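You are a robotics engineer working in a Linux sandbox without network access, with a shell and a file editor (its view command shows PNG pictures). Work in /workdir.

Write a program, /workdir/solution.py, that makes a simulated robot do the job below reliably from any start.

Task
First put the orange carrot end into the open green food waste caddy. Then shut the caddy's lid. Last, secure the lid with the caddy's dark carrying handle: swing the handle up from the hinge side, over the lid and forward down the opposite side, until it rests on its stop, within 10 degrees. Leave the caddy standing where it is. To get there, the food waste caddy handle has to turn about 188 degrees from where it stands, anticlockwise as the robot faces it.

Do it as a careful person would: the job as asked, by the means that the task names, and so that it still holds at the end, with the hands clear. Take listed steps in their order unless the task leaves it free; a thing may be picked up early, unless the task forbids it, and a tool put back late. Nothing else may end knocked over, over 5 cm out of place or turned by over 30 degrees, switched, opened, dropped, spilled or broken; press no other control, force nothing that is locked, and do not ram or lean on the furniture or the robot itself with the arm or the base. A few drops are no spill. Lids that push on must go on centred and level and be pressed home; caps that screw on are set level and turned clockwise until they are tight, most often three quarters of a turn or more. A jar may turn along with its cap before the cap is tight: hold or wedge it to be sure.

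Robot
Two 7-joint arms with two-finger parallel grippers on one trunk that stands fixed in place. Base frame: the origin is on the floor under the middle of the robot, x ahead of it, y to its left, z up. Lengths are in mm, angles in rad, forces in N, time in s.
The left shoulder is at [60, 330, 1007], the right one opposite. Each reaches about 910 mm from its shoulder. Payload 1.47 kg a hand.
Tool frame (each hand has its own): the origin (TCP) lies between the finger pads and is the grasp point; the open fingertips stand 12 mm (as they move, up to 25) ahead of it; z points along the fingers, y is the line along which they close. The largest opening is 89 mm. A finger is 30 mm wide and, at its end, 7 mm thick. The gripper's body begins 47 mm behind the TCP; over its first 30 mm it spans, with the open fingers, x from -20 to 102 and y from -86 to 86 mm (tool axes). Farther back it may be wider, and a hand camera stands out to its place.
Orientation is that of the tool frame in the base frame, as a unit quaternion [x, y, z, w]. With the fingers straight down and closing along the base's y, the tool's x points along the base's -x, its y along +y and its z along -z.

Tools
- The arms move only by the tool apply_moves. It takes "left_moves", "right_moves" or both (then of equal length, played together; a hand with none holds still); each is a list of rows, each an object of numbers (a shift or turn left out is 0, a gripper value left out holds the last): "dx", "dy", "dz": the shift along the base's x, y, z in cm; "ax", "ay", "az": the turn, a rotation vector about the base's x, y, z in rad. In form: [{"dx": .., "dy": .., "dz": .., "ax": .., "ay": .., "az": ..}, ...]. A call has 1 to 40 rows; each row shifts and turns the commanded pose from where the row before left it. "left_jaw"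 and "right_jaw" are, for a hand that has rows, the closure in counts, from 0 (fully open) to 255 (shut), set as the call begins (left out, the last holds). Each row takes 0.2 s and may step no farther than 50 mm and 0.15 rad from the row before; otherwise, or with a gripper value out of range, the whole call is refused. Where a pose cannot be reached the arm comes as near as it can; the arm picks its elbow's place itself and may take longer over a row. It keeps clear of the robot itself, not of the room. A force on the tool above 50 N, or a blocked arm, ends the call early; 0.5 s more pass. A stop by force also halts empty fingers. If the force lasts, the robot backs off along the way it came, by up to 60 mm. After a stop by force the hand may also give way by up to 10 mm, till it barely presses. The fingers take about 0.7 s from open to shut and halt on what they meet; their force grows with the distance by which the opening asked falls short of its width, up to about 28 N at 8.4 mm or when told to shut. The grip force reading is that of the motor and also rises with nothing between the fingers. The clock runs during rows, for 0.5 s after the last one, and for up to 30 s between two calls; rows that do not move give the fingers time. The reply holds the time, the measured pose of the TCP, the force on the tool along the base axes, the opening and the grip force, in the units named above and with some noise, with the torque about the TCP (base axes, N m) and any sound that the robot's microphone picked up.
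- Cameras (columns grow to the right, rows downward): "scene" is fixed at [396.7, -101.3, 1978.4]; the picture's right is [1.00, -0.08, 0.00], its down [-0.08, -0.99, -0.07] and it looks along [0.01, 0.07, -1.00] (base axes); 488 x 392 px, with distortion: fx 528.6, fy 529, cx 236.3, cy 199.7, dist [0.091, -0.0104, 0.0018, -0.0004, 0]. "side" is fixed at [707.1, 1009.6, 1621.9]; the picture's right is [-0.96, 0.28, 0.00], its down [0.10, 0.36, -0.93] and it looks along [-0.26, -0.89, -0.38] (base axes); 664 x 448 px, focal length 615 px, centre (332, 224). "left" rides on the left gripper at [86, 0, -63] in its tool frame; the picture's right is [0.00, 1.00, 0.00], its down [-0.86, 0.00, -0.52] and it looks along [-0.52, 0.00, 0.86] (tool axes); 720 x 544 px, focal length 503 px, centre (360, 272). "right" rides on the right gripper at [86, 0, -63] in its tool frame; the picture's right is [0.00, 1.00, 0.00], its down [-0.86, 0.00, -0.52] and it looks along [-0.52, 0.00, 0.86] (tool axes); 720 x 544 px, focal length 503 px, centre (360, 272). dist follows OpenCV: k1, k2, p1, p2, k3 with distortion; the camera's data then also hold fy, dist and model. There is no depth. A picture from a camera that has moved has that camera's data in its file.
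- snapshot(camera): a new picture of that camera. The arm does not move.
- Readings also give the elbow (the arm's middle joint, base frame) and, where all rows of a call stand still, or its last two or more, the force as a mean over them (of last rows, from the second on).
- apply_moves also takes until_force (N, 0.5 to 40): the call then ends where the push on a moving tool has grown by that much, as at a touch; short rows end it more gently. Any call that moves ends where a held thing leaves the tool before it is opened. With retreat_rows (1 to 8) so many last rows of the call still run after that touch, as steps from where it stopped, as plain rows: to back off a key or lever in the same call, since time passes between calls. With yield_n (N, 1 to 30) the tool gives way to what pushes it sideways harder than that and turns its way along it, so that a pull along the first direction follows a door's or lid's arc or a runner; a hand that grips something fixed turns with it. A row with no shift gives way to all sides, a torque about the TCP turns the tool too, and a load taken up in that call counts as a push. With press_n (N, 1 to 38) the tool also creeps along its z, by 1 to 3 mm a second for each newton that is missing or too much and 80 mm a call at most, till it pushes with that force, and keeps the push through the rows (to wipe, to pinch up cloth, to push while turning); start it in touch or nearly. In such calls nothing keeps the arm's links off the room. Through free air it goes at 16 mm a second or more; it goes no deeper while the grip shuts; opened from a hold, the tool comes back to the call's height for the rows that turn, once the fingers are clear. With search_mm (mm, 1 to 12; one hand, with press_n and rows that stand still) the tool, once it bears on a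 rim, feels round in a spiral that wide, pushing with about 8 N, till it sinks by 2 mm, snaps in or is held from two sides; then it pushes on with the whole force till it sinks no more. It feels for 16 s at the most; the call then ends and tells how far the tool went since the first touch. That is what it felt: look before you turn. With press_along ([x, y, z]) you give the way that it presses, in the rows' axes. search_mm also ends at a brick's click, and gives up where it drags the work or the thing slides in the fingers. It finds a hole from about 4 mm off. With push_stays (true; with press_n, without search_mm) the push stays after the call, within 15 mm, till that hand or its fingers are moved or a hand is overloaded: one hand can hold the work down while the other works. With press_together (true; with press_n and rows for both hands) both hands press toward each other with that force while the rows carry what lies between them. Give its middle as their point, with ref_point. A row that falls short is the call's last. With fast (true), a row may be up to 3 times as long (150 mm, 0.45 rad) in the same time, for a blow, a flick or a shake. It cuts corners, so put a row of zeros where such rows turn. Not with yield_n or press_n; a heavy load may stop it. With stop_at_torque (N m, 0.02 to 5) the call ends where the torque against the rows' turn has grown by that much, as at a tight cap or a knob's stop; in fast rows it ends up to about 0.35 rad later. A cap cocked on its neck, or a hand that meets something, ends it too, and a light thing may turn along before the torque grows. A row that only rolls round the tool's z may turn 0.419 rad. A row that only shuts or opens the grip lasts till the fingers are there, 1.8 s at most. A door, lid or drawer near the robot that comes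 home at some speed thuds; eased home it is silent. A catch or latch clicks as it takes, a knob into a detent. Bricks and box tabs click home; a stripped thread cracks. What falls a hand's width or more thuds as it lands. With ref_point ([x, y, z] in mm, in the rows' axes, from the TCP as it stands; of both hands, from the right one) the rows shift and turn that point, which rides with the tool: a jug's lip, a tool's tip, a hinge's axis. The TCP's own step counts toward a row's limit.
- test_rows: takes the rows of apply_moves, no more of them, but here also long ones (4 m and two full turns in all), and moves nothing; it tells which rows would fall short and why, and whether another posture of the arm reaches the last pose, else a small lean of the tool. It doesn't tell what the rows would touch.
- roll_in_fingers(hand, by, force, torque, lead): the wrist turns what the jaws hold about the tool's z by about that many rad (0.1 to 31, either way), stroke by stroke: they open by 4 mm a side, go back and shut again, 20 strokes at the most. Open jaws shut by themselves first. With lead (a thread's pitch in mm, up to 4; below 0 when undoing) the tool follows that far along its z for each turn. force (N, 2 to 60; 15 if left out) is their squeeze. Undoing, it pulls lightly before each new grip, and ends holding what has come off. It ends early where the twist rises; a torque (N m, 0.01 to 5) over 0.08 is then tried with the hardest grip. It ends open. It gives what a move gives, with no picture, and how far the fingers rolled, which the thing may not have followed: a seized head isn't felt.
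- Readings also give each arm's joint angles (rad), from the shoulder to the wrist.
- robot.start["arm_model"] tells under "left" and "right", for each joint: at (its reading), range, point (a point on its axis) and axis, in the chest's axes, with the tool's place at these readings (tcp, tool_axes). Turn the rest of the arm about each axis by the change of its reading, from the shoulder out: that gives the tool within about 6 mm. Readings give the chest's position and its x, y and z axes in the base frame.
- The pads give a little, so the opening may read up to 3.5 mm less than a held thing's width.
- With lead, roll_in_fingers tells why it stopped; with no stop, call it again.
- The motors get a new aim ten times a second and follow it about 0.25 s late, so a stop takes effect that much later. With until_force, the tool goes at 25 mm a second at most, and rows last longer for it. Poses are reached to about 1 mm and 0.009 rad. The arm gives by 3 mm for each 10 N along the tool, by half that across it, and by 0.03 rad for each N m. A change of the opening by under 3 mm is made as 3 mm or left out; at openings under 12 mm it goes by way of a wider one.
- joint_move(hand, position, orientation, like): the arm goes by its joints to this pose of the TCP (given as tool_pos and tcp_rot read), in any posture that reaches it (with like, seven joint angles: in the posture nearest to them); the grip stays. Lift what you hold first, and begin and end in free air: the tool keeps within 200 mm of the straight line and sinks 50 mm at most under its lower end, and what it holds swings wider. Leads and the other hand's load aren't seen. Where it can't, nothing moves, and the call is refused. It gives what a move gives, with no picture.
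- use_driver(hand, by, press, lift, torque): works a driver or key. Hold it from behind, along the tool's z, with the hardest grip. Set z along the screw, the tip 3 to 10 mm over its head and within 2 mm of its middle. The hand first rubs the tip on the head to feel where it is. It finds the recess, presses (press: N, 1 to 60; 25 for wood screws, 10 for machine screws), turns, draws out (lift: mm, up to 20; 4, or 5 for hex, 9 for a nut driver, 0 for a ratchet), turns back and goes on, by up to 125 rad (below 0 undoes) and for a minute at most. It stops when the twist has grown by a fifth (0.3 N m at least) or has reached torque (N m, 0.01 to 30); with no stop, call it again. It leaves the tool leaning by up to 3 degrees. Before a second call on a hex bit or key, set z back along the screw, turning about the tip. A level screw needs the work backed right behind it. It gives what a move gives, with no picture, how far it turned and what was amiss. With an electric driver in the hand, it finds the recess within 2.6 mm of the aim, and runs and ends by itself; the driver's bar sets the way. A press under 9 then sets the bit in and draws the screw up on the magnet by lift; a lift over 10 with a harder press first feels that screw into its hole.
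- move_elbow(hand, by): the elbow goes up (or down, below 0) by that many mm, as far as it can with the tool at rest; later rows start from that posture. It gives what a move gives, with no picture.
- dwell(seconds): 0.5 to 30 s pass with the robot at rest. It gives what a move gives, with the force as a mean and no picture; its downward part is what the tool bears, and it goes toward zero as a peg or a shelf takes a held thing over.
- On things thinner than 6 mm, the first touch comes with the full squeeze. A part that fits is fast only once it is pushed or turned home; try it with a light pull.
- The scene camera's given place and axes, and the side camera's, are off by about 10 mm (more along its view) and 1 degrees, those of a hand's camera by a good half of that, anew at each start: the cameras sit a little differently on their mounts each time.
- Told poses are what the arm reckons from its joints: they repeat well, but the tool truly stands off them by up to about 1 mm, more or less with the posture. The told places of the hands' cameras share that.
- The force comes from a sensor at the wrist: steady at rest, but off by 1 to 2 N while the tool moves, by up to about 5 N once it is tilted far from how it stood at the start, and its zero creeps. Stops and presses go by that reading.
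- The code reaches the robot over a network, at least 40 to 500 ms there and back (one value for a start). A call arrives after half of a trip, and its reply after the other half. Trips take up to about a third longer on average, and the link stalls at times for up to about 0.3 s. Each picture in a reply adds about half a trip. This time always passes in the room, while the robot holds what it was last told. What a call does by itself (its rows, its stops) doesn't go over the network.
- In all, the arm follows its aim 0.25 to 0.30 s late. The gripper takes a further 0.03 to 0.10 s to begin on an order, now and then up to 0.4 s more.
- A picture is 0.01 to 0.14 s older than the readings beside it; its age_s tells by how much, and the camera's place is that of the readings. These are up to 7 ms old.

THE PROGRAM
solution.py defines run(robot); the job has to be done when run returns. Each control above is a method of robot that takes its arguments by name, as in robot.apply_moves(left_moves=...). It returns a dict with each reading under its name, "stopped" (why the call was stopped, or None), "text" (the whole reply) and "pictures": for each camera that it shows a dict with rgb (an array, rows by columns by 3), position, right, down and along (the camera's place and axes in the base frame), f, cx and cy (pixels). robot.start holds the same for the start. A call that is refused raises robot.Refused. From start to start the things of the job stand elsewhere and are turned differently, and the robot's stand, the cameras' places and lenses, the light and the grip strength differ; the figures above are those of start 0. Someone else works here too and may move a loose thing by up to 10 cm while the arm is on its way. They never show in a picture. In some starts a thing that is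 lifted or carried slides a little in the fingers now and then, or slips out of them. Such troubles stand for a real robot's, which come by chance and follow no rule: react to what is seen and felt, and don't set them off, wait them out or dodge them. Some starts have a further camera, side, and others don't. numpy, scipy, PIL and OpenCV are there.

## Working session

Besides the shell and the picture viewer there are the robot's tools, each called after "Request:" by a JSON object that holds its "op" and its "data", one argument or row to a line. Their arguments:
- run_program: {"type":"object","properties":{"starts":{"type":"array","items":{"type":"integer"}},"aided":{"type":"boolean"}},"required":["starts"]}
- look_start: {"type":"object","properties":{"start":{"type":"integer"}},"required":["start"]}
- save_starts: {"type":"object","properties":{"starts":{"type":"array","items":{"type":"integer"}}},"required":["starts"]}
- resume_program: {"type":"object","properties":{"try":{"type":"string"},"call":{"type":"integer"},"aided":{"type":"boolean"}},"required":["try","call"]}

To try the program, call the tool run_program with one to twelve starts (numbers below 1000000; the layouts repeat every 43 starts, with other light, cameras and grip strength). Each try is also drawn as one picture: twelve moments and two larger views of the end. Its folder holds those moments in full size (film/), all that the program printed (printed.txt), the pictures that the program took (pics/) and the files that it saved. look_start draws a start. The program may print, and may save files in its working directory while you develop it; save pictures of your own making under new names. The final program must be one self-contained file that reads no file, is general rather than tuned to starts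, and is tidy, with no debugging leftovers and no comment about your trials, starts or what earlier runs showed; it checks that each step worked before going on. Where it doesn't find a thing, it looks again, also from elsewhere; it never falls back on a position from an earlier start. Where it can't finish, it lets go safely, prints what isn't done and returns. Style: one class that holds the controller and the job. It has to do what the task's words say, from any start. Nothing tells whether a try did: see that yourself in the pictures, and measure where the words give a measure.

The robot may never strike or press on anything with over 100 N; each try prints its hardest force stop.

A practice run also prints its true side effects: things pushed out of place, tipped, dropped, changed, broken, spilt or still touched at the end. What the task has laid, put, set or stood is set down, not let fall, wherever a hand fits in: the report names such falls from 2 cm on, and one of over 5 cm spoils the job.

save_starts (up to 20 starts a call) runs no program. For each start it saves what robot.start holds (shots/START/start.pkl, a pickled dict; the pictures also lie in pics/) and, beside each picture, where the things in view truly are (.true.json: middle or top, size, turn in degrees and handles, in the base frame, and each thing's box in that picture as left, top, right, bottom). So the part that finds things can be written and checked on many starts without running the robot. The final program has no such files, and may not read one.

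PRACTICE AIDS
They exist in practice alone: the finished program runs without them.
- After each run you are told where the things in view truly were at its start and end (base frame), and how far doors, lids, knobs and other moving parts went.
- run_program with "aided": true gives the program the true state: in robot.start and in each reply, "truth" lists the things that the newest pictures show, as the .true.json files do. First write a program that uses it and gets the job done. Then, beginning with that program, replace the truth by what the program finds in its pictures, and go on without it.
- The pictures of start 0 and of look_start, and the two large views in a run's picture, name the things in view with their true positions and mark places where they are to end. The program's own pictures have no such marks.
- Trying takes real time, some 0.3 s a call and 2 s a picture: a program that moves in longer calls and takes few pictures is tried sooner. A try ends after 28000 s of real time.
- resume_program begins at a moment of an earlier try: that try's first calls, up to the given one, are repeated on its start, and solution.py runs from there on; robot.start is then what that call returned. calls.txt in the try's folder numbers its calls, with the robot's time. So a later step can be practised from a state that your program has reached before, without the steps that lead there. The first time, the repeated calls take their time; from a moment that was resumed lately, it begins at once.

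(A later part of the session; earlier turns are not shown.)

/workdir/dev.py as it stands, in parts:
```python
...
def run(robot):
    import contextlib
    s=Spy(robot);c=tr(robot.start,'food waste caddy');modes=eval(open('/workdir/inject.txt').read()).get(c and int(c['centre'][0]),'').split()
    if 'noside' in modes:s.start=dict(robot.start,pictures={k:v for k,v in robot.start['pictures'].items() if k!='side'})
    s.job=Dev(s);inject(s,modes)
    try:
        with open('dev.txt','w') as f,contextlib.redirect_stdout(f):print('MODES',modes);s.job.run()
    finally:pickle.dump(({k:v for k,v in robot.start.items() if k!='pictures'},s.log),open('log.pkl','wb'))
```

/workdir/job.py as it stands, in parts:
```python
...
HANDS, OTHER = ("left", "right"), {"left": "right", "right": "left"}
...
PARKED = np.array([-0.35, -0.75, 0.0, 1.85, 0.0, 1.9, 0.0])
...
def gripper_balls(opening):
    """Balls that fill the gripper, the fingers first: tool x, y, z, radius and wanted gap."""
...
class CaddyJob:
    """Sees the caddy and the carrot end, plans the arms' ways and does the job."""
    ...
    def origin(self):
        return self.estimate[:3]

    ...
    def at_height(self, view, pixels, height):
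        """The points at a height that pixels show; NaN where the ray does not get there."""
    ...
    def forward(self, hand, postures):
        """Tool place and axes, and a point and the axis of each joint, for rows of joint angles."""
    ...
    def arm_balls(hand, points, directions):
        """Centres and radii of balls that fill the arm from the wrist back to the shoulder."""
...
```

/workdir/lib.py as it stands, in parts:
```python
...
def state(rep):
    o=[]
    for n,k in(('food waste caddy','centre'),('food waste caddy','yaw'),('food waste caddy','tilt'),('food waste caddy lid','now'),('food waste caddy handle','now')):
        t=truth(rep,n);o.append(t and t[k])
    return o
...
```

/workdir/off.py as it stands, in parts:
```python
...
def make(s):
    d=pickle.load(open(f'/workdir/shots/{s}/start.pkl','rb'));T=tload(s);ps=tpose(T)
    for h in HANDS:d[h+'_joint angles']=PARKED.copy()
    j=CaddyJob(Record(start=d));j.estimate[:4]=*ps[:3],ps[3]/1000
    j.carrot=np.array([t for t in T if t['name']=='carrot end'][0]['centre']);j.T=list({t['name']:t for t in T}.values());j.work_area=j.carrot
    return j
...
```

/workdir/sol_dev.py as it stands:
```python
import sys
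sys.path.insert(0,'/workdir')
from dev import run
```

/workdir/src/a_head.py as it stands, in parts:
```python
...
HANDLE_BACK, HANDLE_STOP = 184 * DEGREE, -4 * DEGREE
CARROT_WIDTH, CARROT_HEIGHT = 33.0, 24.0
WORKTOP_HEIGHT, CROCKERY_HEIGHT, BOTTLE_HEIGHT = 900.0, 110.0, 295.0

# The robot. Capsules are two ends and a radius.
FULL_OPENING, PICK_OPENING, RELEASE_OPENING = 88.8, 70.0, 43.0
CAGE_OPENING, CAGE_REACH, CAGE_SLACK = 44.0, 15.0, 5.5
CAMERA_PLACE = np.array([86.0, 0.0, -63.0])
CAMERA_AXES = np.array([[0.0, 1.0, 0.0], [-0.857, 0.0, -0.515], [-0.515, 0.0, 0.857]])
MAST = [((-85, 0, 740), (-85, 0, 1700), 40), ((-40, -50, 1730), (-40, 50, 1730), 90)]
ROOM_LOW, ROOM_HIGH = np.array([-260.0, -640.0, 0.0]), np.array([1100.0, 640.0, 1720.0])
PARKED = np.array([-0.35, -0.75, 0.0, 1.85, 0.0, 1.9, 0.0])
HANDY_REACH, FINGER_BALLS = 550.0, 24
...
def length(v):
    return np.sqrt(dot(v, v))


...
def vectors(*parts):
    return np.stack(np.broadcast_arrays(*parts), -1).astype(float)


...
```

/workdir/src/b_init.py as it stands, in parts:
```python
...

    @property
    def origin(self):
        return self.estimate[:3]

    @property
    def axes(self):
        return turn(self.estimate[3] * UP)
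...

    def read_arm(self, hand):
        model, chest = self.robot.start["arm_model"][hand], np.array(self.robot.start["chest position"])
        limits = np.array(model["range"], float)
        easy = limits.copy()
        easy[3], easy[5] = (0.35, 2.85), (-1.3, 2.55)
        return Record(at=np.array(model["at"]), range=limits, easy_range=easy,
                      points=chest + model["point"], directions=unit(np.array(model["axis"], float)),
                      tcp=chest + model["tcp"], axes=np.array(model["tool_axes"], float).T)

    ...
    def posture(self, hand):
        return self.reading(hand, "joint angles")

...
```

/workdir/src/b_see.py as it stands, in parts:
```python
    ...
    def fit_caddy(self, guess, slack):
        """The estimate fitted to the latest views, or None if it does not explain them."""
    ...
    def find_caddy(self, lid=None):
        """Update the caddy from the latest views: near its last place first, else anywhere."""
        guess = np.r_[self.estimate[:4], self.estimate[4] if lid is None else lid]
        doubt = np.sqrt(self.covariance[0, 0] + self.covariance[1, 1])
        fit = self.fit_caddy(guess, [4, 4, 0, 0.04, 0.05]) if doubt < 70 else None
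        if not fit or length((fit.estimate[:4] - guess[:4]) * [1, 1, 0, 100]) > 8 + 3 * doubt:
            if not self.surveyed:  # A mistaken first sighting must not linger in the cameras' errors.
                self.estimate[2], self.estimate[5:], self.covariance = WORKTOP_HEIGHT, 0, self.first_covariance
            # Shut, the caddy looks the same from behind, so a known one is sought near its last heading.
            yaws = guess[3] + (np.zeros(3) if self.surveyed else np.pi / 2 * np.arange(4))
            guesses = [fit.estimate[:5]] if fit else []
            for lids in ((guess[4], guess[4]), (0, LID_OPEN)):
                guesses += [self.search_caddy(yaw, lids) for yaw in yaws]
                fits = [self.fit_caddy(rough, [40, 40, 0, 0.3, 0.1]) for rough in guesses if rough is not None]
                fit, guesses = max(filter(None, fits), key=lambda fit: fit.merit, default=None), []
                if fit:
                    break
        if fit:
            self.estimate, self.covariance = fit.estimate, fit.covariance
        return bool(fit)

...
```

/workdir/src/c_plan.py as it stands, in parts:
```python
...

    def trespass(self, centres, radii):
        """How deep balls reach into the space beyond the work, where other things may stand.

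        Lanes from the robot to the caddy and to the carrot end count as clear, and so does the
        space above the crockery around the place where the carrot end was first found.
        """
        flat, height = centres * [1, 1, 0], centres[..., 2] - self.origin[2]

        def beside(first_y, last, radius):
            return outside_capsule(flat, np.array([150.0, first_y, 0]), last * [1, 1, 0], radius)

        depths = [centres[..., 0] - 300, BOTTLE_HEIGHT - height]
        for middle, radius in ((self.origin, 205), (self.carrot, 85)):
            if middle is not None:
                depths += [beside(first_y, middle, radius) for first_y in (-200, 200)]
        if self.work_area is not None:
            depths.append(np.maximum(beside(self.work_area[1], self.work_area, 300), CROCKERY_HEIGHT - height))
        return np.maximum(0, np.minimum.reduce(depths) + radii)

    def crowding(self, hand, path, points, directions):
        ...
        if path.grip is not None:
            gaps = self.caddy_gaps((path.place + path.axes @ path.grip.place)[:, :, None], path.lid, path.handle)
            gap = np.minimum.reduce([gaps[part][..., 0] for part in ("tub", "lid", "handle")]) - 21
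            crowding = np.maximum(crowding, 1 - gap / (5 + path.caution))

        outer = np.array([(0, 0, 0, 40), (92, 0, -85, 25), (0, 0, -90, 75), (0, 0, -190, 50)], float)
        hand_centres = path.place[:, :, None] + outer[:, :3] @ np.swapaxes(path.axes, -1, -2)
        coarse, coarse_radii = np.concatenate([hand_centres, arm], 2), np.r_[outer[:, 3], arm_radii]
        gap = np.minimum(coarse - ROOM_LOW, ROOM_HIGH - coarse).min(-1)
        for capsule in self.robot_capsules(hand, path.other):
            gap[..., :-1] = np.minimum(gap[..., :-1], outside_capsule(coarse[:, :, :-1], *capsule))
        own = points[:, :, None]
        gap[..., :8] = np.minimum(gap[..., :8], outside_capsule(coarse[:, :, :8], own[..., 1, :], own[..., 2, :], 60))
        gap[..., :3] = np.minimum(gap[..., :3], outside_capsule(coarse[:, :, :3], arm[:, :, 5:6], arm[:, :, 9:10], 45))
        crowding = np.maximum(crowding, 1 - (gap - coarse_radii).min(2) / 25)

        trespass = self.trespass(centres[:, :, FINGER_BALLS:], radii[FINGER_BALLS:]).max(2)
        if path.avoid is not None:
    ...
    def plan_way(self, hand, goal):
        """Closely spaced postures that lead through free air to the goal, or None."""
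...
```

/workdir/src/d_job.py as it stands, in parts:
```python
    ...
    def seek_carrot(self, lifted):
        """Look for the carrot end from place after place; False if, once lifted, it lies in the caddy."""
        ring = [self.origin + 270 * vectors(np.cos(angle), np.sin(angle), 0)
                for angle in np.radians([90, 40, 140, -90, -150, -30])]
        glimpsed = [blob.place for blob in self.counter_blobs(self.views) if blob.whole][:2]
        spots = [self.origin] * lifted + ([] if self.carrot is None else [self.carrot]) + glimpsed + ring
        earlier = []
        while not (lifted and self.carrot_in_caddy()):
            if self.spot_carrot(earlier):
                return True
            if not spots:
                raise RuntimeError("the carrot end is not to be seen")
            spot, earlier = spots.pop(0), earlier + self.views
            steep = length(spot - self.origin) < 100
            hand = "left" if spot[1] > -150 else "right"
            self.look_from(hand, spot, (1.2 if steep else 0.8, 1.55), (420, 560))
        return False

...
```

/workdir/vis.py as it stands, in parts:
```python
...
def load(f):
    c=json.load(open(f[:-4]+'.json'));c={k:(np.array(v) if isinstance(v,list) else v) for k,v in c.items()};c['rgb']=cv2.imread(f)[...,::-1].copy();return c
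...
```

View /workdir/view/sides.png

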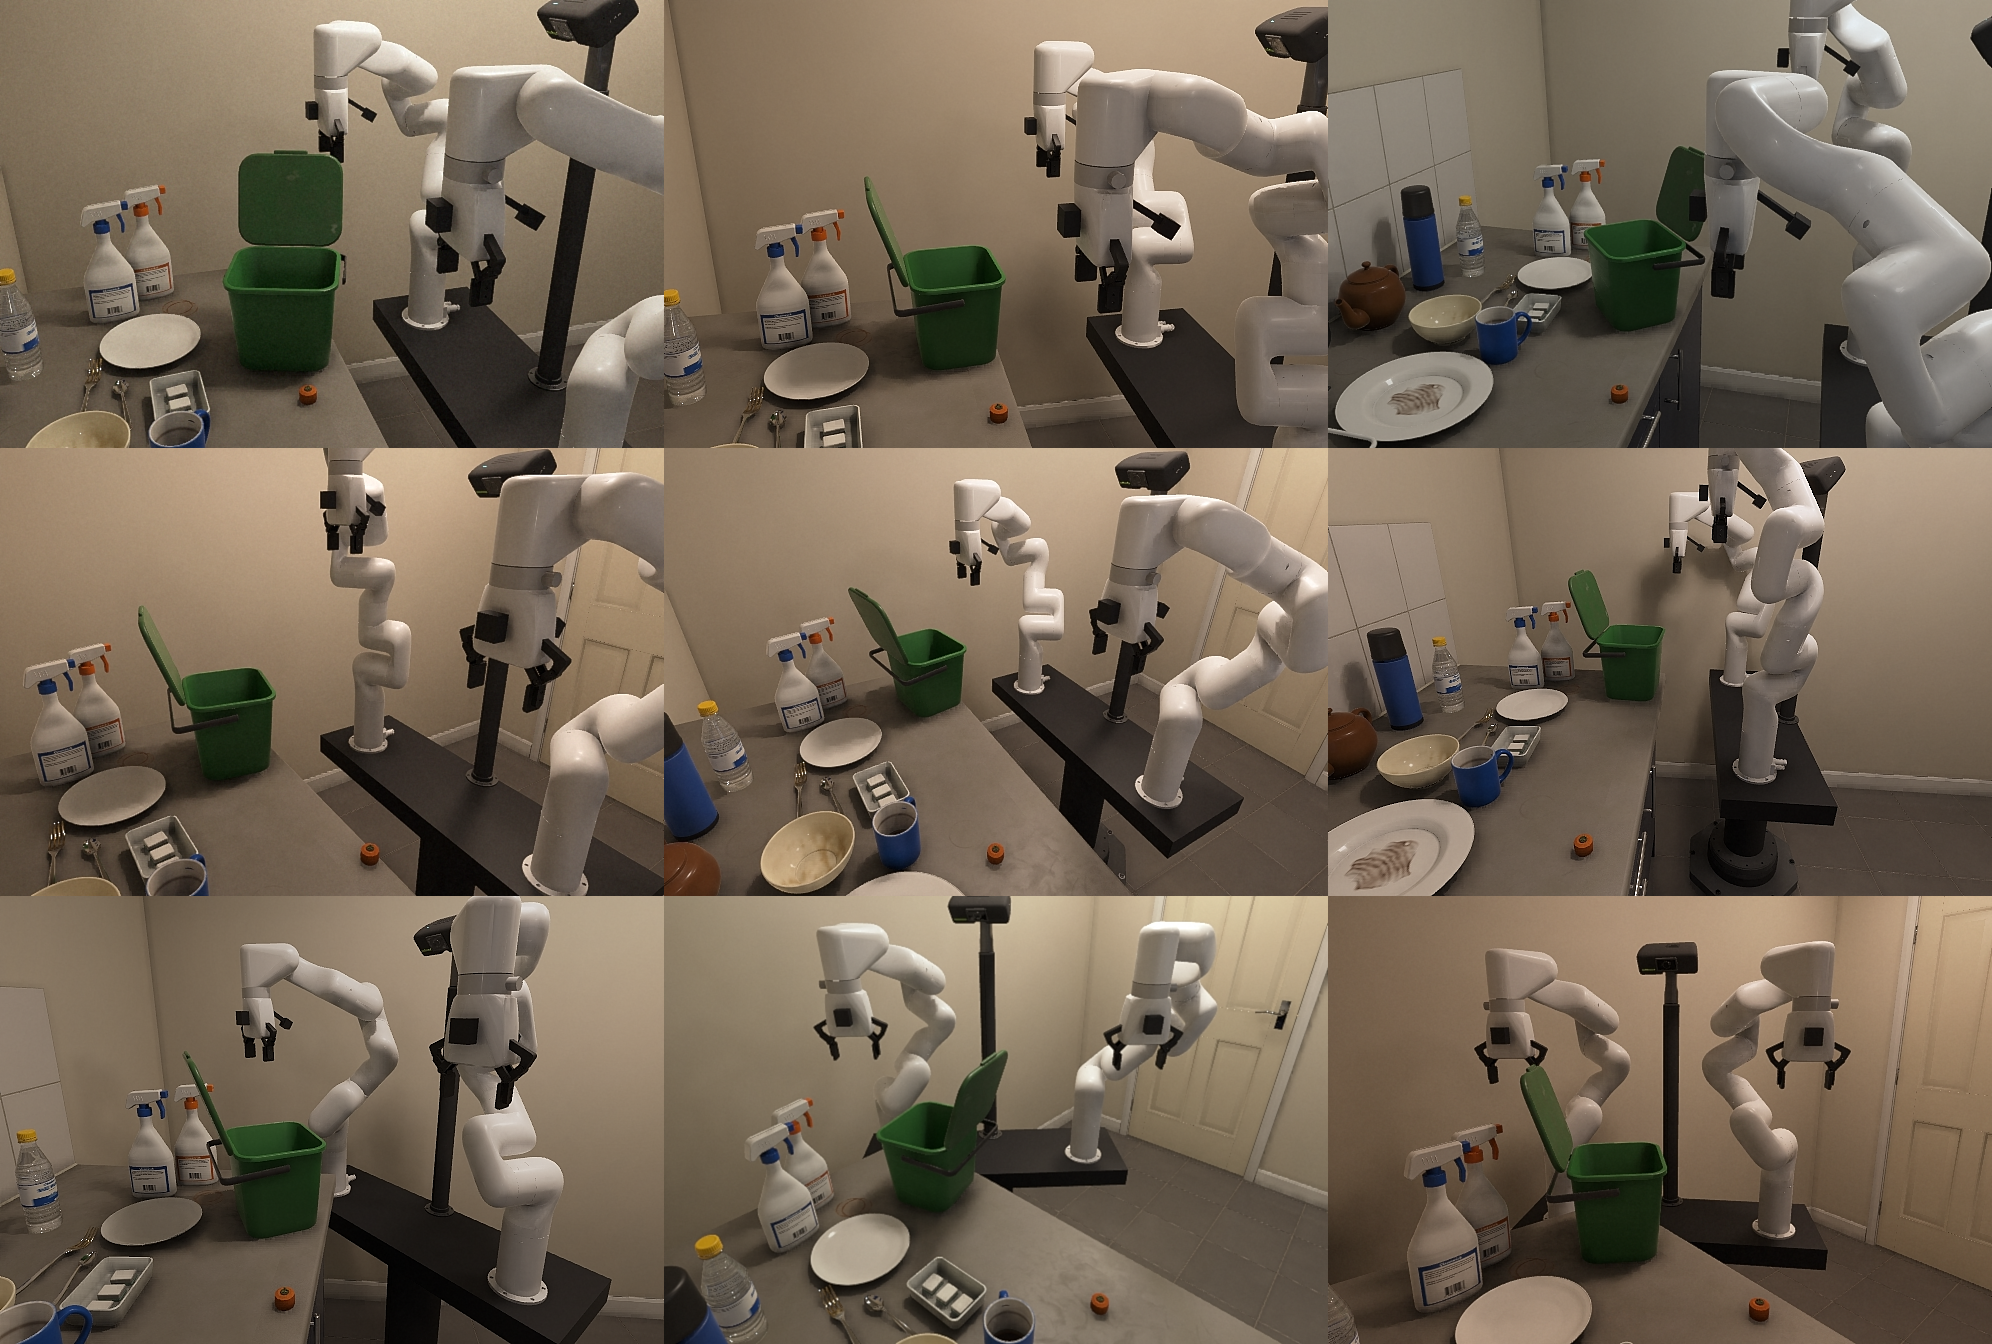

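```bash
cd /workdir && cat > wall2.py <<'E'
from off import *
def view(s):
    d=pickle.load(open(f'shots/{s}/start.pkl','rb'));j=CaddyJob(Record(start=d));j.estimate[:4]=500,0,900,0
    return j,j.view('side',d['pictures']['side'])
j,v=view(0);print(0,v.green.shape,j.at_height(v,np.array([[350,385.],[400,378]]),0))
j,v=view(8);print(8,v.green.shape,j.at_height(v,np.array([[1025-664,428.],[1115-664,418]]),0))
j,v=view(17);print(17,v.green.shape,j.at_height(v,np.array([[1700-1328,410.],[1810-1328,417]]),0))
j,v=view(18);print(18,v.green.shape,j.at_height(v,np.array([[305,798-448.],[345,785-448]]),0))
j,v=view(21);print(21,v.green.shape,j.at_height(v,np.array([[1845-1328,1192-896.],[1875-1328,1215-896]]),0))
for h in HANDS:
    p,R,P,A=j.forward(h,PARKED[None]);a,r=j.arm_balls(h,P,A);print(h,p);print(np.c_[a[0],r])
E
python wall2.py; ls runs
```

```text
0 (448, 664) [[   22.94 -1055.2      0.  ]
 [ -200.28 -1041.24    -0.  ]]
8 (448, 664) [[ 200.2  -877.2     0.  ]
 [-169.87 -866.13    0.  ]]
17 (448, 664) [[  583.26  -991.78    -0.  ]
 [  140.77 -1058.47     0.  ]]
18 (448, 664) [[  -98.32 -1099.81     0.  ]
 [ -346.15 -1086.24     0.  ]]
21 (448, 664) [[-2010.19  1211.63     0.  ]
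 [-1621.37  1301.15     0.  ]]
left [[ 265.59  405.19 1248.02]]
[[ 232.9   393.23 1492.35   48.  ]
 [ 197.58  380.34 1487.01   48.  ]
 [ 167.4   353.37 1481.67   48.  ]
 [ 145.11  414.43 1481.67   48.  ]
 [  92.2   416.4  1456.73   43.  ]
 [  63.1   379.17 1436.32   43.  ]
 [  43.33  329.37 1418.17   43.  ]
 [  17.46  309.28 1402.3    43.  ]
 [ -17.74  301.75 1384.16   43.  ]
 [ -67.98  283.41 1356.95   43.  ]
 [ -69.82  327.45 1363.75   48.  ]
 [ -84.22  366.9  1363.75   48.  ]
 [-103.67  364.08 1310.53   45.  ]
 [-121.06  355.63 1257.3    52.  ]
 [-103.57  307.72 1257.3    52.  ]
 [ -86.42  260.75 1257.3    52.  ]
 [ -65.02  284.54 1150.01   60.  ]]
right [[ 265.5  -404.79 1248.09]]
[[ 232.82 -392.87 1492.43   48.  ]
 [ 197.51 -379.98 1487.08   48.  ]
 [ 167.35 -353.01 1481.72   48.  ]
 [ 145.06 -414.06 1481.72   48.  ]
 [  92.16 -416.04 1456.77   43.  ]
 [  63.06 -378.81 1436.36   43.  ]
 [  43.29 -329.01 1418.22   43.  ]
 [  17.42 -308.92 1402.34   43.  ]
 [ -17.78 -301.39 1384.19   43.  ]
 [ -68.01 -283.05 1356.97   43.  ]
 [ -69.85 -327.09 1363.78   48.  ]
 [ -84.26 -366.54 1363.78   48.  ]
 [-103.67 -363.71 1310.52   45.  ]
 [-121.02 -355.24 1257.25   52.  ]
 [-103.53 -307.33 1257.25   52.  ]
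 [ -86.39 -260.37 1257.25   52.  ]
 [ -65.05 -284.16 1150.     60.  ]]
003_start0
004_start0
005_start0
006_start0
007_start0
008_start0
009_start0
010_start0
011_start0
012_start0
013_start0
014_start0
015_start0
016_start0
017_start0
018_start0
019_start1
020_start1
020_start7
021_start2
022_start10
022_start14
022_start19
022_start22
022_start4
022_start6
023_start11
023_start22
023_start3
023_start5
023_start8
023_start9
024_start12
024_start13
024_start15
024_start16
024_start17
024_start18
024_start20
024_start21
025_start15
025_start23
025_start24
025_start25
025_start26
025_start27
025_start28
025_start29
027_start102
027_start190
027_start2156
027_start218
027_start860013
028_start190
028_start277
028_start43009
028_start87
029_start190
029_start26
029_start277
030_start30
030_start31
030_start32
030_start33
030_start34
```

```bash
cd /workdir && python - <<'E'
from PIL import Image
W=Image.new('RGB',(720*2,544*2))
for i,(s,c) in enumerate([(21,'right'),(21,'scene'),(34,'right'),(1,'scene')]):
    im=Image.open(f'/workdir/shots/{s}/pics/000_{c}.png');print(im.size);W.paste(im,(i%2*720,i//2*544))
W.save('/workdir/view/walls.png')
E
```

```text
(720, 544)
(488, 392)
(720, 544)
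(488, 392)
```

View /workdir/view/walls.png

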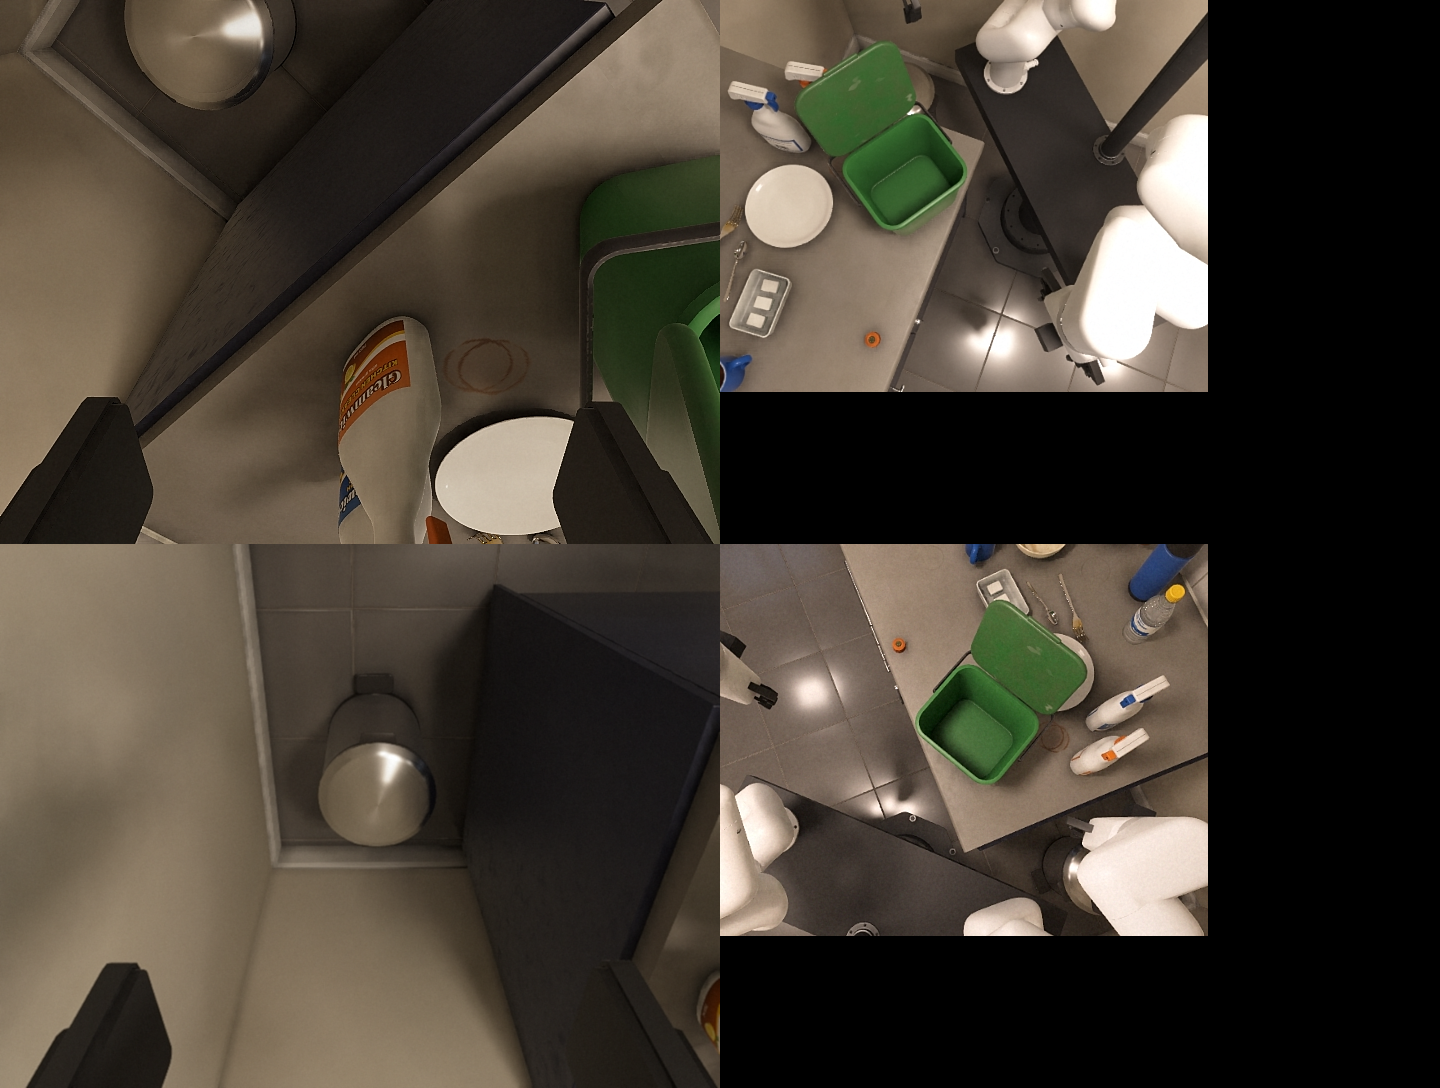

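```bash
cd /workdir && cat > wall2.py <<'E'
from off import *
def view(s,c):
    d=pickle.load(open(f'shots/{s}/start.pkl','rb'));j=CaddyJob(Record(start=d));j.estimate[:4]=500,0,900,0
    return j,j.view(c,d['pictures'][c])
j,v=view(21,'right');w=j.at_height(v,np.array([[97,0.],[48,52],[230,210]]),0);print(21,w,w[:,0]+w[:,1],w[:,0]-w[:,1])
j,v=view(21,'scene');w=j.at_height(v,np.array([[1175-720,165.],[1135-720,150],[905-720,60]]),0);print(21,w,w[:,0]+w[:,1])
j,v=view(34,'right');print(34,j.at_height(v,np.array([[250,0.],[281,300],[460,302]]),0))
E
python wall2.py
cat > wallgap.py <<'E'
from off import *
for d in sorted(glob.glob('runs/02[2-9]*')):
    try:st,log=pickle.load(open(d+'/log.pkl','rb'))
    except Exception as e:continue
    s=int(d.split('start')[1])%43;j=make(s);b=[t for t in j.T if t['name']=='spray bottle']
    if not b:continue
    n=np.array([.7071,.7071,0]);w=n@b[0]['centre']-float(sys.argv[1]);best=(1e9,)
    for i,l in enumerate(log):
        r=l[2]
        if 'right_joint angles' not in r:continue
        p,R,P,A=j.forward('right',np.array(r['right_joint angles'])[None]);a,rr=j.arm_balls('right',P,A);g=gripper_balls(88)
        C=np.r_[a[0],p+g[:,:3]@R[0].T];gap=C@n-w-np.r_[rr,g[:,3]]
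        best=min(best,(round(gap.min()),i,int(gap.argmin())))
    print(d,b[0]['centre'][:2],best,'caddy-wall',round(j.origin@n-w))
E
python wallgap.py 620
```

```text
21 [[  304.17  -923.92     0.  ]
 [  413.18 -1069.3      0.  ]
 [  820.52  -690.88     0.  ]] [-619.75 -656.13  129.64] [1228.08 1482.48 1511.39]
21 [[-671.15   14.38    0.  ]
 [-549.57 -115.19    0.  ]
 [ 211.04 -933.36    0.  ]] [-656.76 -664.76 -722.31]
34 [[ 302.08 -580.09    0.  ]
 [1123.14 -576.25    0.  ]
 [1130.02  -19.68    0.  ]]
runs/022_start10 [488.0, -375.0] (148, 67, 13) caddy-wall 777
runs/022_start14 [488.0, -375.0] (107, 4, 13) caddy-wall 942
runs/022_start4 [488.0, -375.0] (142, 51, 13) caddy-wall 778
runs/022_start6 [559.0, -375.0] (51, 4, 13) caddy-wall 1053
runs/023_start11 [488.0, -375.0] (149, 83, 13) caddy-wall 824
runs/023_start3 [488.0, -375.0] (107, 3, 13) caddy-wall 953
runs/023_start5 [523.0, -339.0] (57, 3, 13) caddy-wall 962
runs/023_start9 [488.0, -375.0] (107, 3, 13) caddy-wall 843
runs/024_start12 [523.0, -339.0] (50, 4, 13) caddy-wall 860
runs/024_start13 [488.0, -375.0] (101, 4, 13) caddy-wall 994
runs/024_start16 [488.0, -375.0] (105, 3, 13) caddy-wall 998
runs/024_start21 [559.0, -304.0] (21, 65, 15) caddy-wall 718
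runs/025_start24 [559.0, -375.0] (101, 79, 13) caddy-wall 833
runs/025_start25 [488.0, -375.0] (101, 4, 13) caddy-wall 911
runs/025_start26 [559.0, -375.0] (101, 20, 13) caddy-wall 904
runs/025_start27 [559.0, -375.0] (56, 4, 13) caddy-wall 909
runs/025_start29 [488.0, -375.0] (100, 4, 13) caddy-wall 991
runs/027_start102 [488.0, -375.0] (101, 3, 13) caddy-wall 998
runs/027_start2156 [559.0, -375.0] (51, 3, 13) caddy-wall 1053
runs/027_start218 [488.0, -375.0] (107, 4, 13) caddy-wall 953
runs/027_start860013 [488.0, -375.0] (107, 5, 13) caddy-wall 994
runs/028_start43009 [488.0, -375.0] (107, 3, 13) caddy-wall 843
runs/028_start87 [523.0, -339.0] (102, 5, 13) caddy-wall 774
runs/029_start26 [559.0, -375.0] (102, 7, 13) caddy-wall 904
```

```bash
cd /workdir && cp -r src src_ctx5 && python - <<'E'
import re
def sub(f,a,b):
    s=open(f).read();assert s.count(a)==1,(f,a,s.count(a));open(f,'w').write(s.replace(a,b))
sub('src/a_head.py','''ROOM_LOW, ROOM_HIGH = np.array([-260.0, -640.0, 0.0]), np.array([1100.0, 640.0, 1720.0])
''','')
sub('src/a_head.py','''CARROT_WIDTH, CARROT_HEIGHT = 33.0, 24.0
WORKTOP_HEIGHT, CROCKERY_HEIGHT, BOTTLE_HEIGHT = 900.0, 110.0, 295.0
''','''CARROT_WIDTH, CARROT_HEIGHT = 33.0, 24.0

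# The room: heights of things, and how far the arms may range around the robot's flanks and the work.
WORKTOP_HEIGHT, CROCKERY_HEIGHT, BOTTLE_HEIGHT, HEADROOM = 900.0, 110.0, 295.0, 1720.0
FLANK_ROOM, CADDY_ROOM, CARROT_ROOM = 300.0, 680.0, 500.0
COMPASS = np.array([(np.cos(angle), np.sin(angle), 0) for angle in np.arange(16) * np.pi / 8])
''')
sub('src/b_init.py','''    def read_arm(self''','''    @property
    def doubt(self):
        """How far the caddy may stand from its estimated place."""
        return np.sqrt(self.covariance[0, 0] + self.covariance[1, 1])

    def read_arm(self''')
sub('src/b_see.py','''        doubt = np.sqrt(self.covariance[0, 0] + self.covariance[1, 1])
        fit = self.fit_caddy(guess, [4, 4, 0, 0.04, 0.05]) if doubt < 70 else None
        if not fit or length((fit.estimate[:4] - guess[:4]) * [1, 1, 0, 100]) > 8 + 3 * doubt:''','''        fit = self.fit_caddy(guess, [4, 4, 0, 0.04, 0.05]) if self.doubt < 70 else None
        if not fit or length((fit.estimate[:4] - guess[:4]) * [1, 1, 0, 100]) > 8 + 3 * self.doubt:''')
sub('src/c_plan.py','''    def trespass(self''','''    def room_gap(self, points):
        """How far points lie inside the hull around the robot and its work, beyond which may be a wall."""
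        circles = [(0.8 * arm.points[1], FLANK_ROOM) for arm in self.arms.values()]
        circles += [(self.origin, CADDY_ROOM - min(self.doubt, 130))]
        circles += [(place, CARROT_ROOM) for place in (self.carrot, self.work_area) if place is not None]
        walls = np.max([COMPASS @ middle + radius for middle, radius in circles], 0)
        return np.minimum((walls - points @ COMPASS.T).min(-1), HEADROOM - points[..., 2])

    def trespass(self''')
sub('src/c_plan.py','''        gap = np.minimum(coarse - ROOM_LOW, ROOM_HIGH - coarse).min(-1)
''','''        gap = self.room_gap(coarse)
''')
sub('src/d_job.py','''        ring = [self.origin + 270 * vectors(np.cos(angle), np.sin(angle), 0)
                for angle in np.radians([90, 40, 140, -90, -150, -30])]
''','''        ring = [self.origin + radius * COMPASS[way] for radius, ways in
                ((270, (4, 2)), (560, (4, 2)), (270, (6, -4, -7, -1))) for way in ways]
''')
sub('off.py',"j=CaddyJob(Record(start=d));j.estimate[:4]=*ps[:3],ps[3]/1000","j=CaddyJob(Record(start=d));j.estimate[:4]=*ps[:3],ps[3]/1000;j.covariance=j.covariance*1e-6")
E
./build.sh && cat > tpark.py <<'E'
from off import *
def one(s):
    j=make(s);d=pickle.load(open(f'shots/{s}/start.pkl','rb'));j.carrot=j.work_area=None;j.state=dict(d);j.covariance=j.first_covariance*1e-4;o=[s]
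    for h in HANDS:
        g=[]
        for q in (j.posture(h),PARKED):
            p,R,P,A=j.forward(h,q[None]);a,r=j.arm_balls(h,P,A);g.append(round((j.room_gap(a[0])-r).min()))
        w=j.plan_way(h,PARKED)
        if w is not None:
            p,R,P,A=j.forward(h,w);a,r=j.arm_balls(h,P,A);g.append(round((j.room_gap(a)-r).min()))
        o+=[h,g];j.state[h+'_joint angles']=PARKED
    return o
from multiprocessing import Pool
with Pool(2) as p:
    for r in p.imap(one,range(35)):print(*r)
E
python tpark.py
```

```text
0 left [2, 57, 2] right [-1, 57, -1]
1 left [163, 57, 57] right [157, 57, 57]
2 left [9, 57, 9] right [0, 57, 0]
3 left [153, 57, 57] right [0, 57, 0]
4 left [163, 57, 57] right [157, 57, 57]
5 left [39, 57, 39] right [0, 57, 0]
6 left [0, 57, 0] right [-36, 57, -36]
7 left [149, 57, 57] right [0, 57, 0]
8 left [167, 57, 57] right [17, 57, 17]
9 left [153, 57, 57] right [0, 57, 0]
10 left [-25, 57, -25] right [148, 57, 57]
11 left [163, 57, 57] right [157, 57, 57]
12 left [-1, 57, -1] right [-6, 57, -6]
13 left [0, 57, 0] right [-6, 57, -6]
14 left [9, 57, 9] right [0, 57, 0]
15 left [8, 57, 8] right [0, 57, 0]
16 left [154, 57, 57] right [0, 57, 0]
17 left [-47, 57, -47] right [40, 57, 40]
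18 left [-20, 57, -20] right [40, 57, 40]
19 left [-36, 57, -36] right [40, 57, 40]
20 left [-23, 57, -23] right [-4, 57, -4]
21 left [163, 57, 57] right [157, 57, 57]
22 left [23, 57, 23] right [148, 57, 57]
23 left [175, 57, 57] right [56, 57, 52]
24 left [163, 57, 57] right [157, 57, 57]
25 left [-2, 57, -2] right [-6, 57, -6]
26 left [70, 57, 50] right [157, 57, 57]
27 left [9, 57, 9] right [0, 57, 0]
28 left [-24, 57, -24] right [0, 57, 0]
29 left [0, 57, 0] right [-7, 57, -7]
30 left [-10, 57, -10] right [56, 57, 51]
31 left [153, 57, 57] right [0, 57, 0]
32 left [9, 57, 9] right [0, 57, 0]
33 left [-28, 57, -28] right [163, 57, 57]
34 left [40, 57, 40] right [-28, 57, -28]
```

```bash
cd /workdir && cat > t34.py <<'E'
from off import *
for s in (34,6,17):
  j=make(s);d=pickle.load(open(f'shots/{s}/start.pkl','rb'));j.state=d
  for h in HANDS:
    p,R,P,A=j.forward(h,j.posture(h)[None]);a,r=j.arm_balls(h,P,A);i=(j.room_gap(a[0])-r).argmin();print(s,h,j.posture(h),i,a[0,i],r[i],'ymin',(a[0,:,1]-r).min())
E
python t34.py; (timeout 3000 python off2.py put,pick,lid,press,handle '[34,21,6,33,30,32,31]+[s for s in range(30) if s not in (21,6)]' > off2.out 2>&1 &) ; sleep 420; cat off2.out
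```

```text
34 left [ 0.88 -0.3  -0.15  0.86 -0.09  2.57 -2.48] 3 [ 171.57  335.21 1632.25] 48.0 ymin 201.173786328208
34 right [ 1.05 -0.7  -0.5   1.73 -0.35  2.02 -2.64] 13 [  56.09 -540.25 1234.2 ] 52.0 ymin -592.2509166047853
6 left [ 1.4  -0.84 -0.56  1.7  -0.49  2.13 -2.42] 13 [ 122.17  563.22 1201.18] 52.0 ymin 282.94850609227746
6 right [ 1.14 -0.73 -0.52  1.72 -0.38  2.05 -2.59] 13 [  69.97 -547.76 1227.11] 52.0 ymin -599.7609647246771
17 left [ 1.3  -0.8  -0.56  1.71 -0.45  2.1  -2.48] 13 [ 101.79  559.08 1211.45] 52.0 ymin 281.7836147712444
17 right [ 0.72  0.02 -0.1   0.52  0.    2.6  -2.52] 0 [ 258.92 -187.78 1632.4 ] 48.0 ymin -426.16259131600657
34 [443. 138.]  177 | put l c 0.1 f0.11 v 0.00 b999 t 0 w2  9s | pick l c 0.2 f0.15 v-2.06 b999 t 0 w2  1s | lid r c 0.8 f0.13 v 0.17 b999 t 0 w2 10s | press l c 0.1 f0.18 v-3.54 b999 t 0 w2  1s | handle r c 2.9 f0.24 v 0.45 b999 t12 w2 39s
21 [452. -59.]  103 | put l c 0.1 f0.04 v 0.00 b144 t 0 w2  7s | pick l c 0.2 f0.15 v 3.11 b385 t 0 w2  1s | lid r c 0.6 f0.14 v 0.17 b127 t 0 w2 11s | press r c 0.1 f0.23 v-2.36 b222 t 0 w2  1s | handle l c 0.7 f0.29 v 0.65 b154 t 0 w2 21s
 6 [684. 113.]   31 | put l c 0.2 f0.04 v 0.00 b343 t 0 w2 11s | pick l c 1.3 f0.19 v-3.00 b566 t 0 w2  2s | lid l c 0.7 f0.13 v 0.17 b428 t 0 w2 11s | press l c 0.6 f0.37 v 2.88 b429 t 0 w2  1s | handle l c 0.5 f0.22 v 0.79 b288 t 0 w2 15s
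33 [ 433. -151.] -117 | put l c 0.2 f0.09 v 0.00 b183 t 0 w2 17s | pick l c 0.3 f0.15 v 3.10 b524 t 0 w2  2s | lid l c 0.7 f0.12 v 0.17 b229 t 0 w2 10s | press r c 0.1 f0.18 v-2.90 b146 t 0 w2  1s | handle l c 0.5 f0.25 v-0.42 b238 t 0 w2 14s
30 [ 536. -201.] -170 | put l c 0.3 f0.11 v 0.00 b999 t 0 w2 10s | pick l c 0.2 f0.15 v-2.82 b999 t 0 w2  2s | lid l c 0.8 f0.17 v 0.17 b999 t 0 w2  9s | press r c 0.1 f0.19 v 3.40 b999 t 0 w2  1s | handle r c 1.2 f0.37 v-0.87 b999 t 3 w2 19s
32 [506.  23.]  -65 | put l c 0.3 f0.10 v 0.00 b194 t 0 w2 15s | pick l c 1.0 f0.13 v 3.25 b520 t 0 w2  2s | lid r c 0.6 f0.11 v 0.17 b 59 t 0 w2 10s | press r c 0.2 f0.30 v-2.51 b175 t 0 w2  1s | handle l c 0.5 f0.28 v-0.49 b144 t 0 w2 16s
31 [543.  44.]  137 | put l c 0.2 f0.08 v 0.00 b286 t 0 w2 11s | pick l c 5.0 f0.19 v 1.93 b451 t24 w2  9s | lid r c 0.6 f0.12 v 0.17 b180 t 0 w2  9s | press l c 0.1 f0.23 v-3.70 b344 t 0 w2  1s | handle r c 0.6 f0.17 v 0.11 b 81 t 0 w2 18s
 0 [499. -57.]   71 | put l c 0.2 f0.05 v 0.00 b999 t 0 w2  7s | pick l c 0.3 f0.12 v-1.16 b999 t 0 w2  1s | lid l c 0.6 f0.12 v 0.16 b999 t 0 w2  9s | press l c 0.2 f0.32 v-3.83 b999 t 0 w2  1s | handle r c 0.5 f0.22 v 0.48 b999 t 0 w2 16s
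 1 [460. -58.]  163 | put l c 0.1 f0.04 v 0.00 b145 t 0 w2 10s | pick l c 0.2 f0.15 v 3.08 b405 t 0 w2  2s | lid r c 0.7 f0.14 v 0.16 b106 t 0 w2 12s | press r c 0.1 f0.20 v 3.84 b215 t 0 w2  2s | handle l c 0.6 f0.31 v-0.58 b275 t 0 w2 16s
 2 [523.  36.]  -68 | put l c 0.3 f0.07 v 0.00 b196 t 0 w2 18s | pick l c 0.3 f0.19 v-2.97 b546 t 0 w2  2s | lid r c 0.6 f0.12 v 0.15 b 66 t 0 w2 11s | press r c 0.2 f0.35 v 3.73 b167 t 0 w2  1s | handle l c 0.5 f0.28 v-0.10 b156 t 0 w2 14s
 3 [548.  36.] -147 | put l c 0.1 f0.11 v 0.00 b314 t 0 w2 10s | pick l c 0.3 f0.16 v-2.91 b620 t 0 w2  1s | lid l c 0.6 f0.12 v 0.16 b267 t 0 w2  9s | press l c 0.2 f0.28 v 2.43 b252 t 0 w2  1s | handle l c 0.5 f0.23 v-0.29 b278 t 0 w2 14s
 4 [ 439. -102.]  120 | put l c 0.2 f0.09 v 0.00 b158 t 0 w2  9s | pick l c 0.2 f0.16 v-2.99 b571 t 0 w2  2s | lid r c 0.6 f0.15 v 0.16 b 73 t 0 w2 10s | press r c 0.1 f0.20 v-2.47 b230 t 0 w2  1s | handle l c 4.3 f0.47 v 0.15 b 62 t 0 w2 46s
 5 [585.  83.]  174 | put l c 0.1 f0.07 v 0.00 b288 t 0 w2 10s | pick l c 0.5 f0.12 v 3.26 b519 t 0 w2  2s | lid r c 0.7 f0.18 v 0.16 b 98 t 0 w2 10s | press l c 0.2 f0.27 v-3.67 b316 t 0 w2  1s | handle l c 0.7 f0.30 v-0.15 b460 t 0 w2 14s
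 7 [614.  -4.]  -35 | put l c 6.8 f0.82 v 6.12 b231 t 0 w2 86s | pick l c 0.3 f0.16 v 3.30 b567 t 0 w2  2s | lid l c 0.9 f0.41 v 0.18 b 71 t 0 w2 10s | press r c 0.5 f0.37 v-2.75 b173 t 0 w2  1s | handle l c 0.7 f0.37 v-0.22 b 69 t 0 w2 14s
 8 [ 585. -109.] -177 | put l c 0.2 f0.05 v 0.00 b999 t 0 w2  9s | pick l c 0.1 f0.16 v-3.72 b999 t 0 w2  1s | lid r c 0.8 f0.26 v 0.16 b999 t 0 w2  9s | press r c 0.1 f0.25 v-2.65 b999 t 0 w2  1s | handle l c 0.5 f0.32 v-0.49 b999 t 0 w2 14s
 9 [467. -38.] -128 | put l c 0.2 f0.09 v 0.00 b225 t 0 w2 17s | pick l c 0.2 f0.18 v-3.71 b456 t 0 w2  2s | lid l c 0.6 f0.12 v 0.17 b246 t 0 w2 11s | press r c 0.1 f0.19 v-2.57 b194 t 0 w2  1s | handle l c 0.5 f0.20 v-0.63 b216 t 0 w2 21s
```

```bash
cd /workdir && sleep 560; tail -n +16 off2.out
```

```text
 9 [467. -38.] -128 | put l c 0.2 f0.09 v 0.00 b225 t 0 w2 17s | pick l c 0.2 f0.18 v-3.71 b456 t 0 w2  2s | lid l c 0.6 f0.12 v 0.17 b246 t 0 w2 11s | press r c 0.1 f0.19 v-2.57 b194 t 0 w2  1s | handle l c 0.5 f0.20 v-0.63 b216 t 0 w2 21s
10 [ 447. -112.]  136 | put l c 0.2 f0.04 v 0.00 b137 t 0 w2 10s | pick l c 0.2 f0.15 v-3.01 b556 t 0 w2  2s | lid r c 0.6 f0.13 v 0.16 b 73 t 0 w2 10s | press r c 0.1 f0.19 v-2.53 b212 t 0 w2  1s | handle l c 5.0 f0.27 v-0.53 b217 t26 w2 61s
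11 [438. -37.]  127 | put l c 0.2 f0.11 v 0.00 b199 t 0 w2  8s | pick l c 0.2 f0.15 v 2.91 b362 t 0 w2  2s | lid r c 0.6 f0.14 v 0.16 b111 t 0 w2 10s | press l c 0.1 f0.20 v 2.36 b256 t 0 w2  2s | handle l c 0.9 f0.32 v 0.35 b113 t 0 w2 18s
12 [513.  11.]   71 | put l c 0.1 f0.09 v 0.00 b222 t 0 w2 10s | pick l c 0.2 f0.15 v-3.05 b476 t 0 w2  2s | lid l c 0.6 f0.11 v 0.16 b213 t 0 w2 10s | press l c 0.2 f0.31 v-3.70 b291 t 0 w2  1s | handle l c 0.5 f0.18 v 0.44 b215 t 0 w2 12s
13 [588.  54.] -131 | put l c 0.2 f0.11 v 0.00 b317 t 0 w2  9s | pick l c 3.0 f0.19 v 1.84 b484 t12 w2  8s | lid l c 0.6 f0.11 v 0.16 b241 t 0 w2  9s | press l c 0.2 f0.36 v-3.77 b273 t 0 w2  1s | handle l c 0.5 f0.22 v-0.61 b246 t 0 w2 15s
14 [537.  32.]  -40 | put l c 0.7 f0.28 v 0.00 b268 t 0 w2 18s | pick l c 0.2 f0.16 v 3.40 b630 t 0 w2  2s | lid r c 0.7 f0.12 v 0.17 b 82 t 0 w2 10s | press r c 0.3 f0.38 v 3.71 b129 t 0 w2  1s | handle l c 0.6 f0.33 v-0.75 b 91 t 0 w2 15s
15 [627. -71.]    3 | put l c 0.2 f0.04 v 0.00 b999 t 0 w2 11s | pick l c 0.6 f0.30 v-3.96 b999 t 1 w2  8s | lid l c 0.7 f0.19 v 0.18 b999 t 0 w2 11s | press r c 0.5 f0.36 v-2.81 b999 t 0 w2  1s | handle l c 0.6 f0.37 v 0.51 b999 t 0 w2 19s
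16 [576.  71.]   54 | put l c 0.1 f0.06 v 0.00 b333 t 0 w2 13s | pick l c 2.3 f0.27 v 1.68 b403 t10 w2  9s | lid l c 0.8 f0.19 v 0.18 b317 t 0 w2 11s | press l c 0.2 f0.37 v 2.74 b394 t 0 w2  1s | handle r c 0.6 f0.33 v 0.42 b189 t 0 w2 13s
17 [ 611. -122.]   40 | put l c 0.2 f0.05 v 0.00 b999 t 0 w2  8s | pick l c 0.2 f0.16 v 3.12 b999 t 0 w2  1s | lid l c 0.6 f0.11 v 0.17 b999 t 0 w2 10s | press r c 0.4 f0.38 v-2.75 b999 t 0 w2  1s | handle r c 0.5 f0.29 v 0.39 b999 t 0 w2 13s
18 [ 548. -227.]  169 | put l c 0.2 f0.10 v 0.00 b999 t 0 w2  8s | pick l c 0.2 f0.17 v 3.12 b999 t 0 w2  1s | lid r c 0.8 f0.22 v 0.15 b999 t 0 w2  9s | press r c 0.1 f0.19 v 3.39 b999 t 0 w2  1s | handle l c 4.0 f0.28 v-0.41 b999 t19 w2 42s
19 [ 624. -182.]    4 | put l c 3.8 f0.50 v 0.00 b999 t 0 w2 90s | pick l c 0.2 f0.15 v 3.00 b999 t 0 w2  2s | lid l c 0.7 f0.17 v 0.18 b999 t 0 w2  9s | press r c 0.4 f0.35 v 3.37 b999 t 0 w2  1s | handle l c 0.6 f0.31 v 0.69 b999 t 0 w2 14s
20 [ 710. -124.]   39 | put l c 3.9 f0.50 v 0.00 b999 t 0 w2 102s | pick l c 0.2 f0.15 v-3.13 b999 t 0 w2  2s | lid l c 0.7 f0.09 v 0.17 b999 t 0 w2  9s | press r c 0.9 f0.36 v 3.47 b999 t 0 w2  5s | handle r c 0.5 f0.34 v 0.51 b999 t 0 w2 12s
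22 [612. -51.]  161 | put l c 0.2 f0.09 v 0.00 b999 t 0 w2 10s | pick l c 0.7 f0.20 v 2.24 b999 t 2 w2  1s | lid r c 0.7 f0.16 v 0.16 b999 t 0 w2 10s | press r c 0.2 f0.35 v 3.73 b999 t 0 w2  1s | handle l c 0.9 f0.31 v-0.61 b999 t 0 w2 13s
23 [ 631. -192.]   14 | put l c 0.4 f0.19 v 0.00 b999 t 0 w2 12s | pick l c 0.2 f0.15 v 3.10 b999 t 0 w2  2s | lid l c 0.8 f0.15 v 0.19 b999 t 0 w2 10s | press r c 0.4 f0.35 v-2.91 b999 t 0 w2  1s | handle l c 0.4 f0.21 v 0.13 b999 t 0 w2 15s
24 [549. -64.]  126 | put l c 0.2 f0.09 v 0.00 b169 t 0 w2  8s | pick l c 0.2 f0.15 v-3.21 b438 t 0 w2  2s | lid r c 0.6 f0.13 v 0.16 b 94 t 0 w2 11s | press r c 0.2 f0.29 v-2.47 b216 t 0 w2  1s | handle l c 0.7 f0.31 v 0.20 b 83 t 0 w2 20s
25 [501.  23.] -140 | put l c 0.1 f0.05 v 0.00 b292 t 0 w2 18s | pick l c 0.3 f0.22 v 2.06 b522 t 0 w2  2s | lid l c 0.6 f0.12 v 0.16 b263 t 0 w2 11s | press r c 0.2 f0.24 v-2.41 b189 t 0 w2  1s | handle l c 0.5 f0.20 v-1.00 b211 t 0 w2 13s
26 [583.   2.] -137 | put l c 0.2 f0.09 v 0.00 b264 t 0 w2 12s | pick l c 0.4 f0.12 v 3.37 b612 t 0 w2  2s | lid l c 0.6 f0.11 v 0.16 b233 t 0 w2 10s | press r c 0.2 f0.31 v-2.54 b212 t 0 w2  1s | handle l c 0.5 f0.20 v-0.76 b186 t 0 w2 13s
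27 [585.   8.]  -36 | put l c 2.9 f0.37 v 0.00 b239 t 1 w2 18s | pick l c 0.6 f0.12 v-2.98 b574 t 0 w2  2s | lid l c 0.8 f0.36 v 0.18 b 82 t 0 w2 10s | press r c 0.4 f0.37 v 3.59 b186 t 0 w2  1s | handle l c 0.6 f0.37 v-0.69 b 79 t 0 w2 18s
28 [613. -73.]   62 | put l c 0.2 f0.04 v 0.00 b999 t 0 w2  7s | pick l c 0.2 f0.16 v 3.11 b999 t 0 w2  1s | lid l c 0.6 f0.13 v 0.16 b999 t 0 w2  9s | press r c 0.4 f0.38 v-2.63 b999 t 0 w2  1s | handle r c 0.5 f0.28 v 0.72 b999 t 0 w2 13s
29 [565.  73.]   82 | put l c 0.1 f0.08 v 0.00 b325 t 0 w2 10s | pick l c 0.3 f0.19 v 3.40 b477 t 0 w2  2s | lid l c 0.6 f0.12 v 0.16 b247 t 0 w2  9s | press l c 0.2 f0.29 v-3.56 b404 t 0 w2  1s | handle l c 0.5 f0.17 v 0.53 b220 t 0 w2 12s
```

```bash
cd /workdir && python - <<'E'
s=open('dev.py').read()
s=s.replace("    if 'noside' in modes:","    if c and int(c['centre'][0])==443:s.bottles={'a':dict(centre=[685,66,1035],yaw=10),'b':dict(centre=[765,146,1035],yaw=6)}\n    if 'noside' in modes:")
open('dev.py','w').write(s)
E
cp sol_dev.py solution.py
```

```text
(no output)
```

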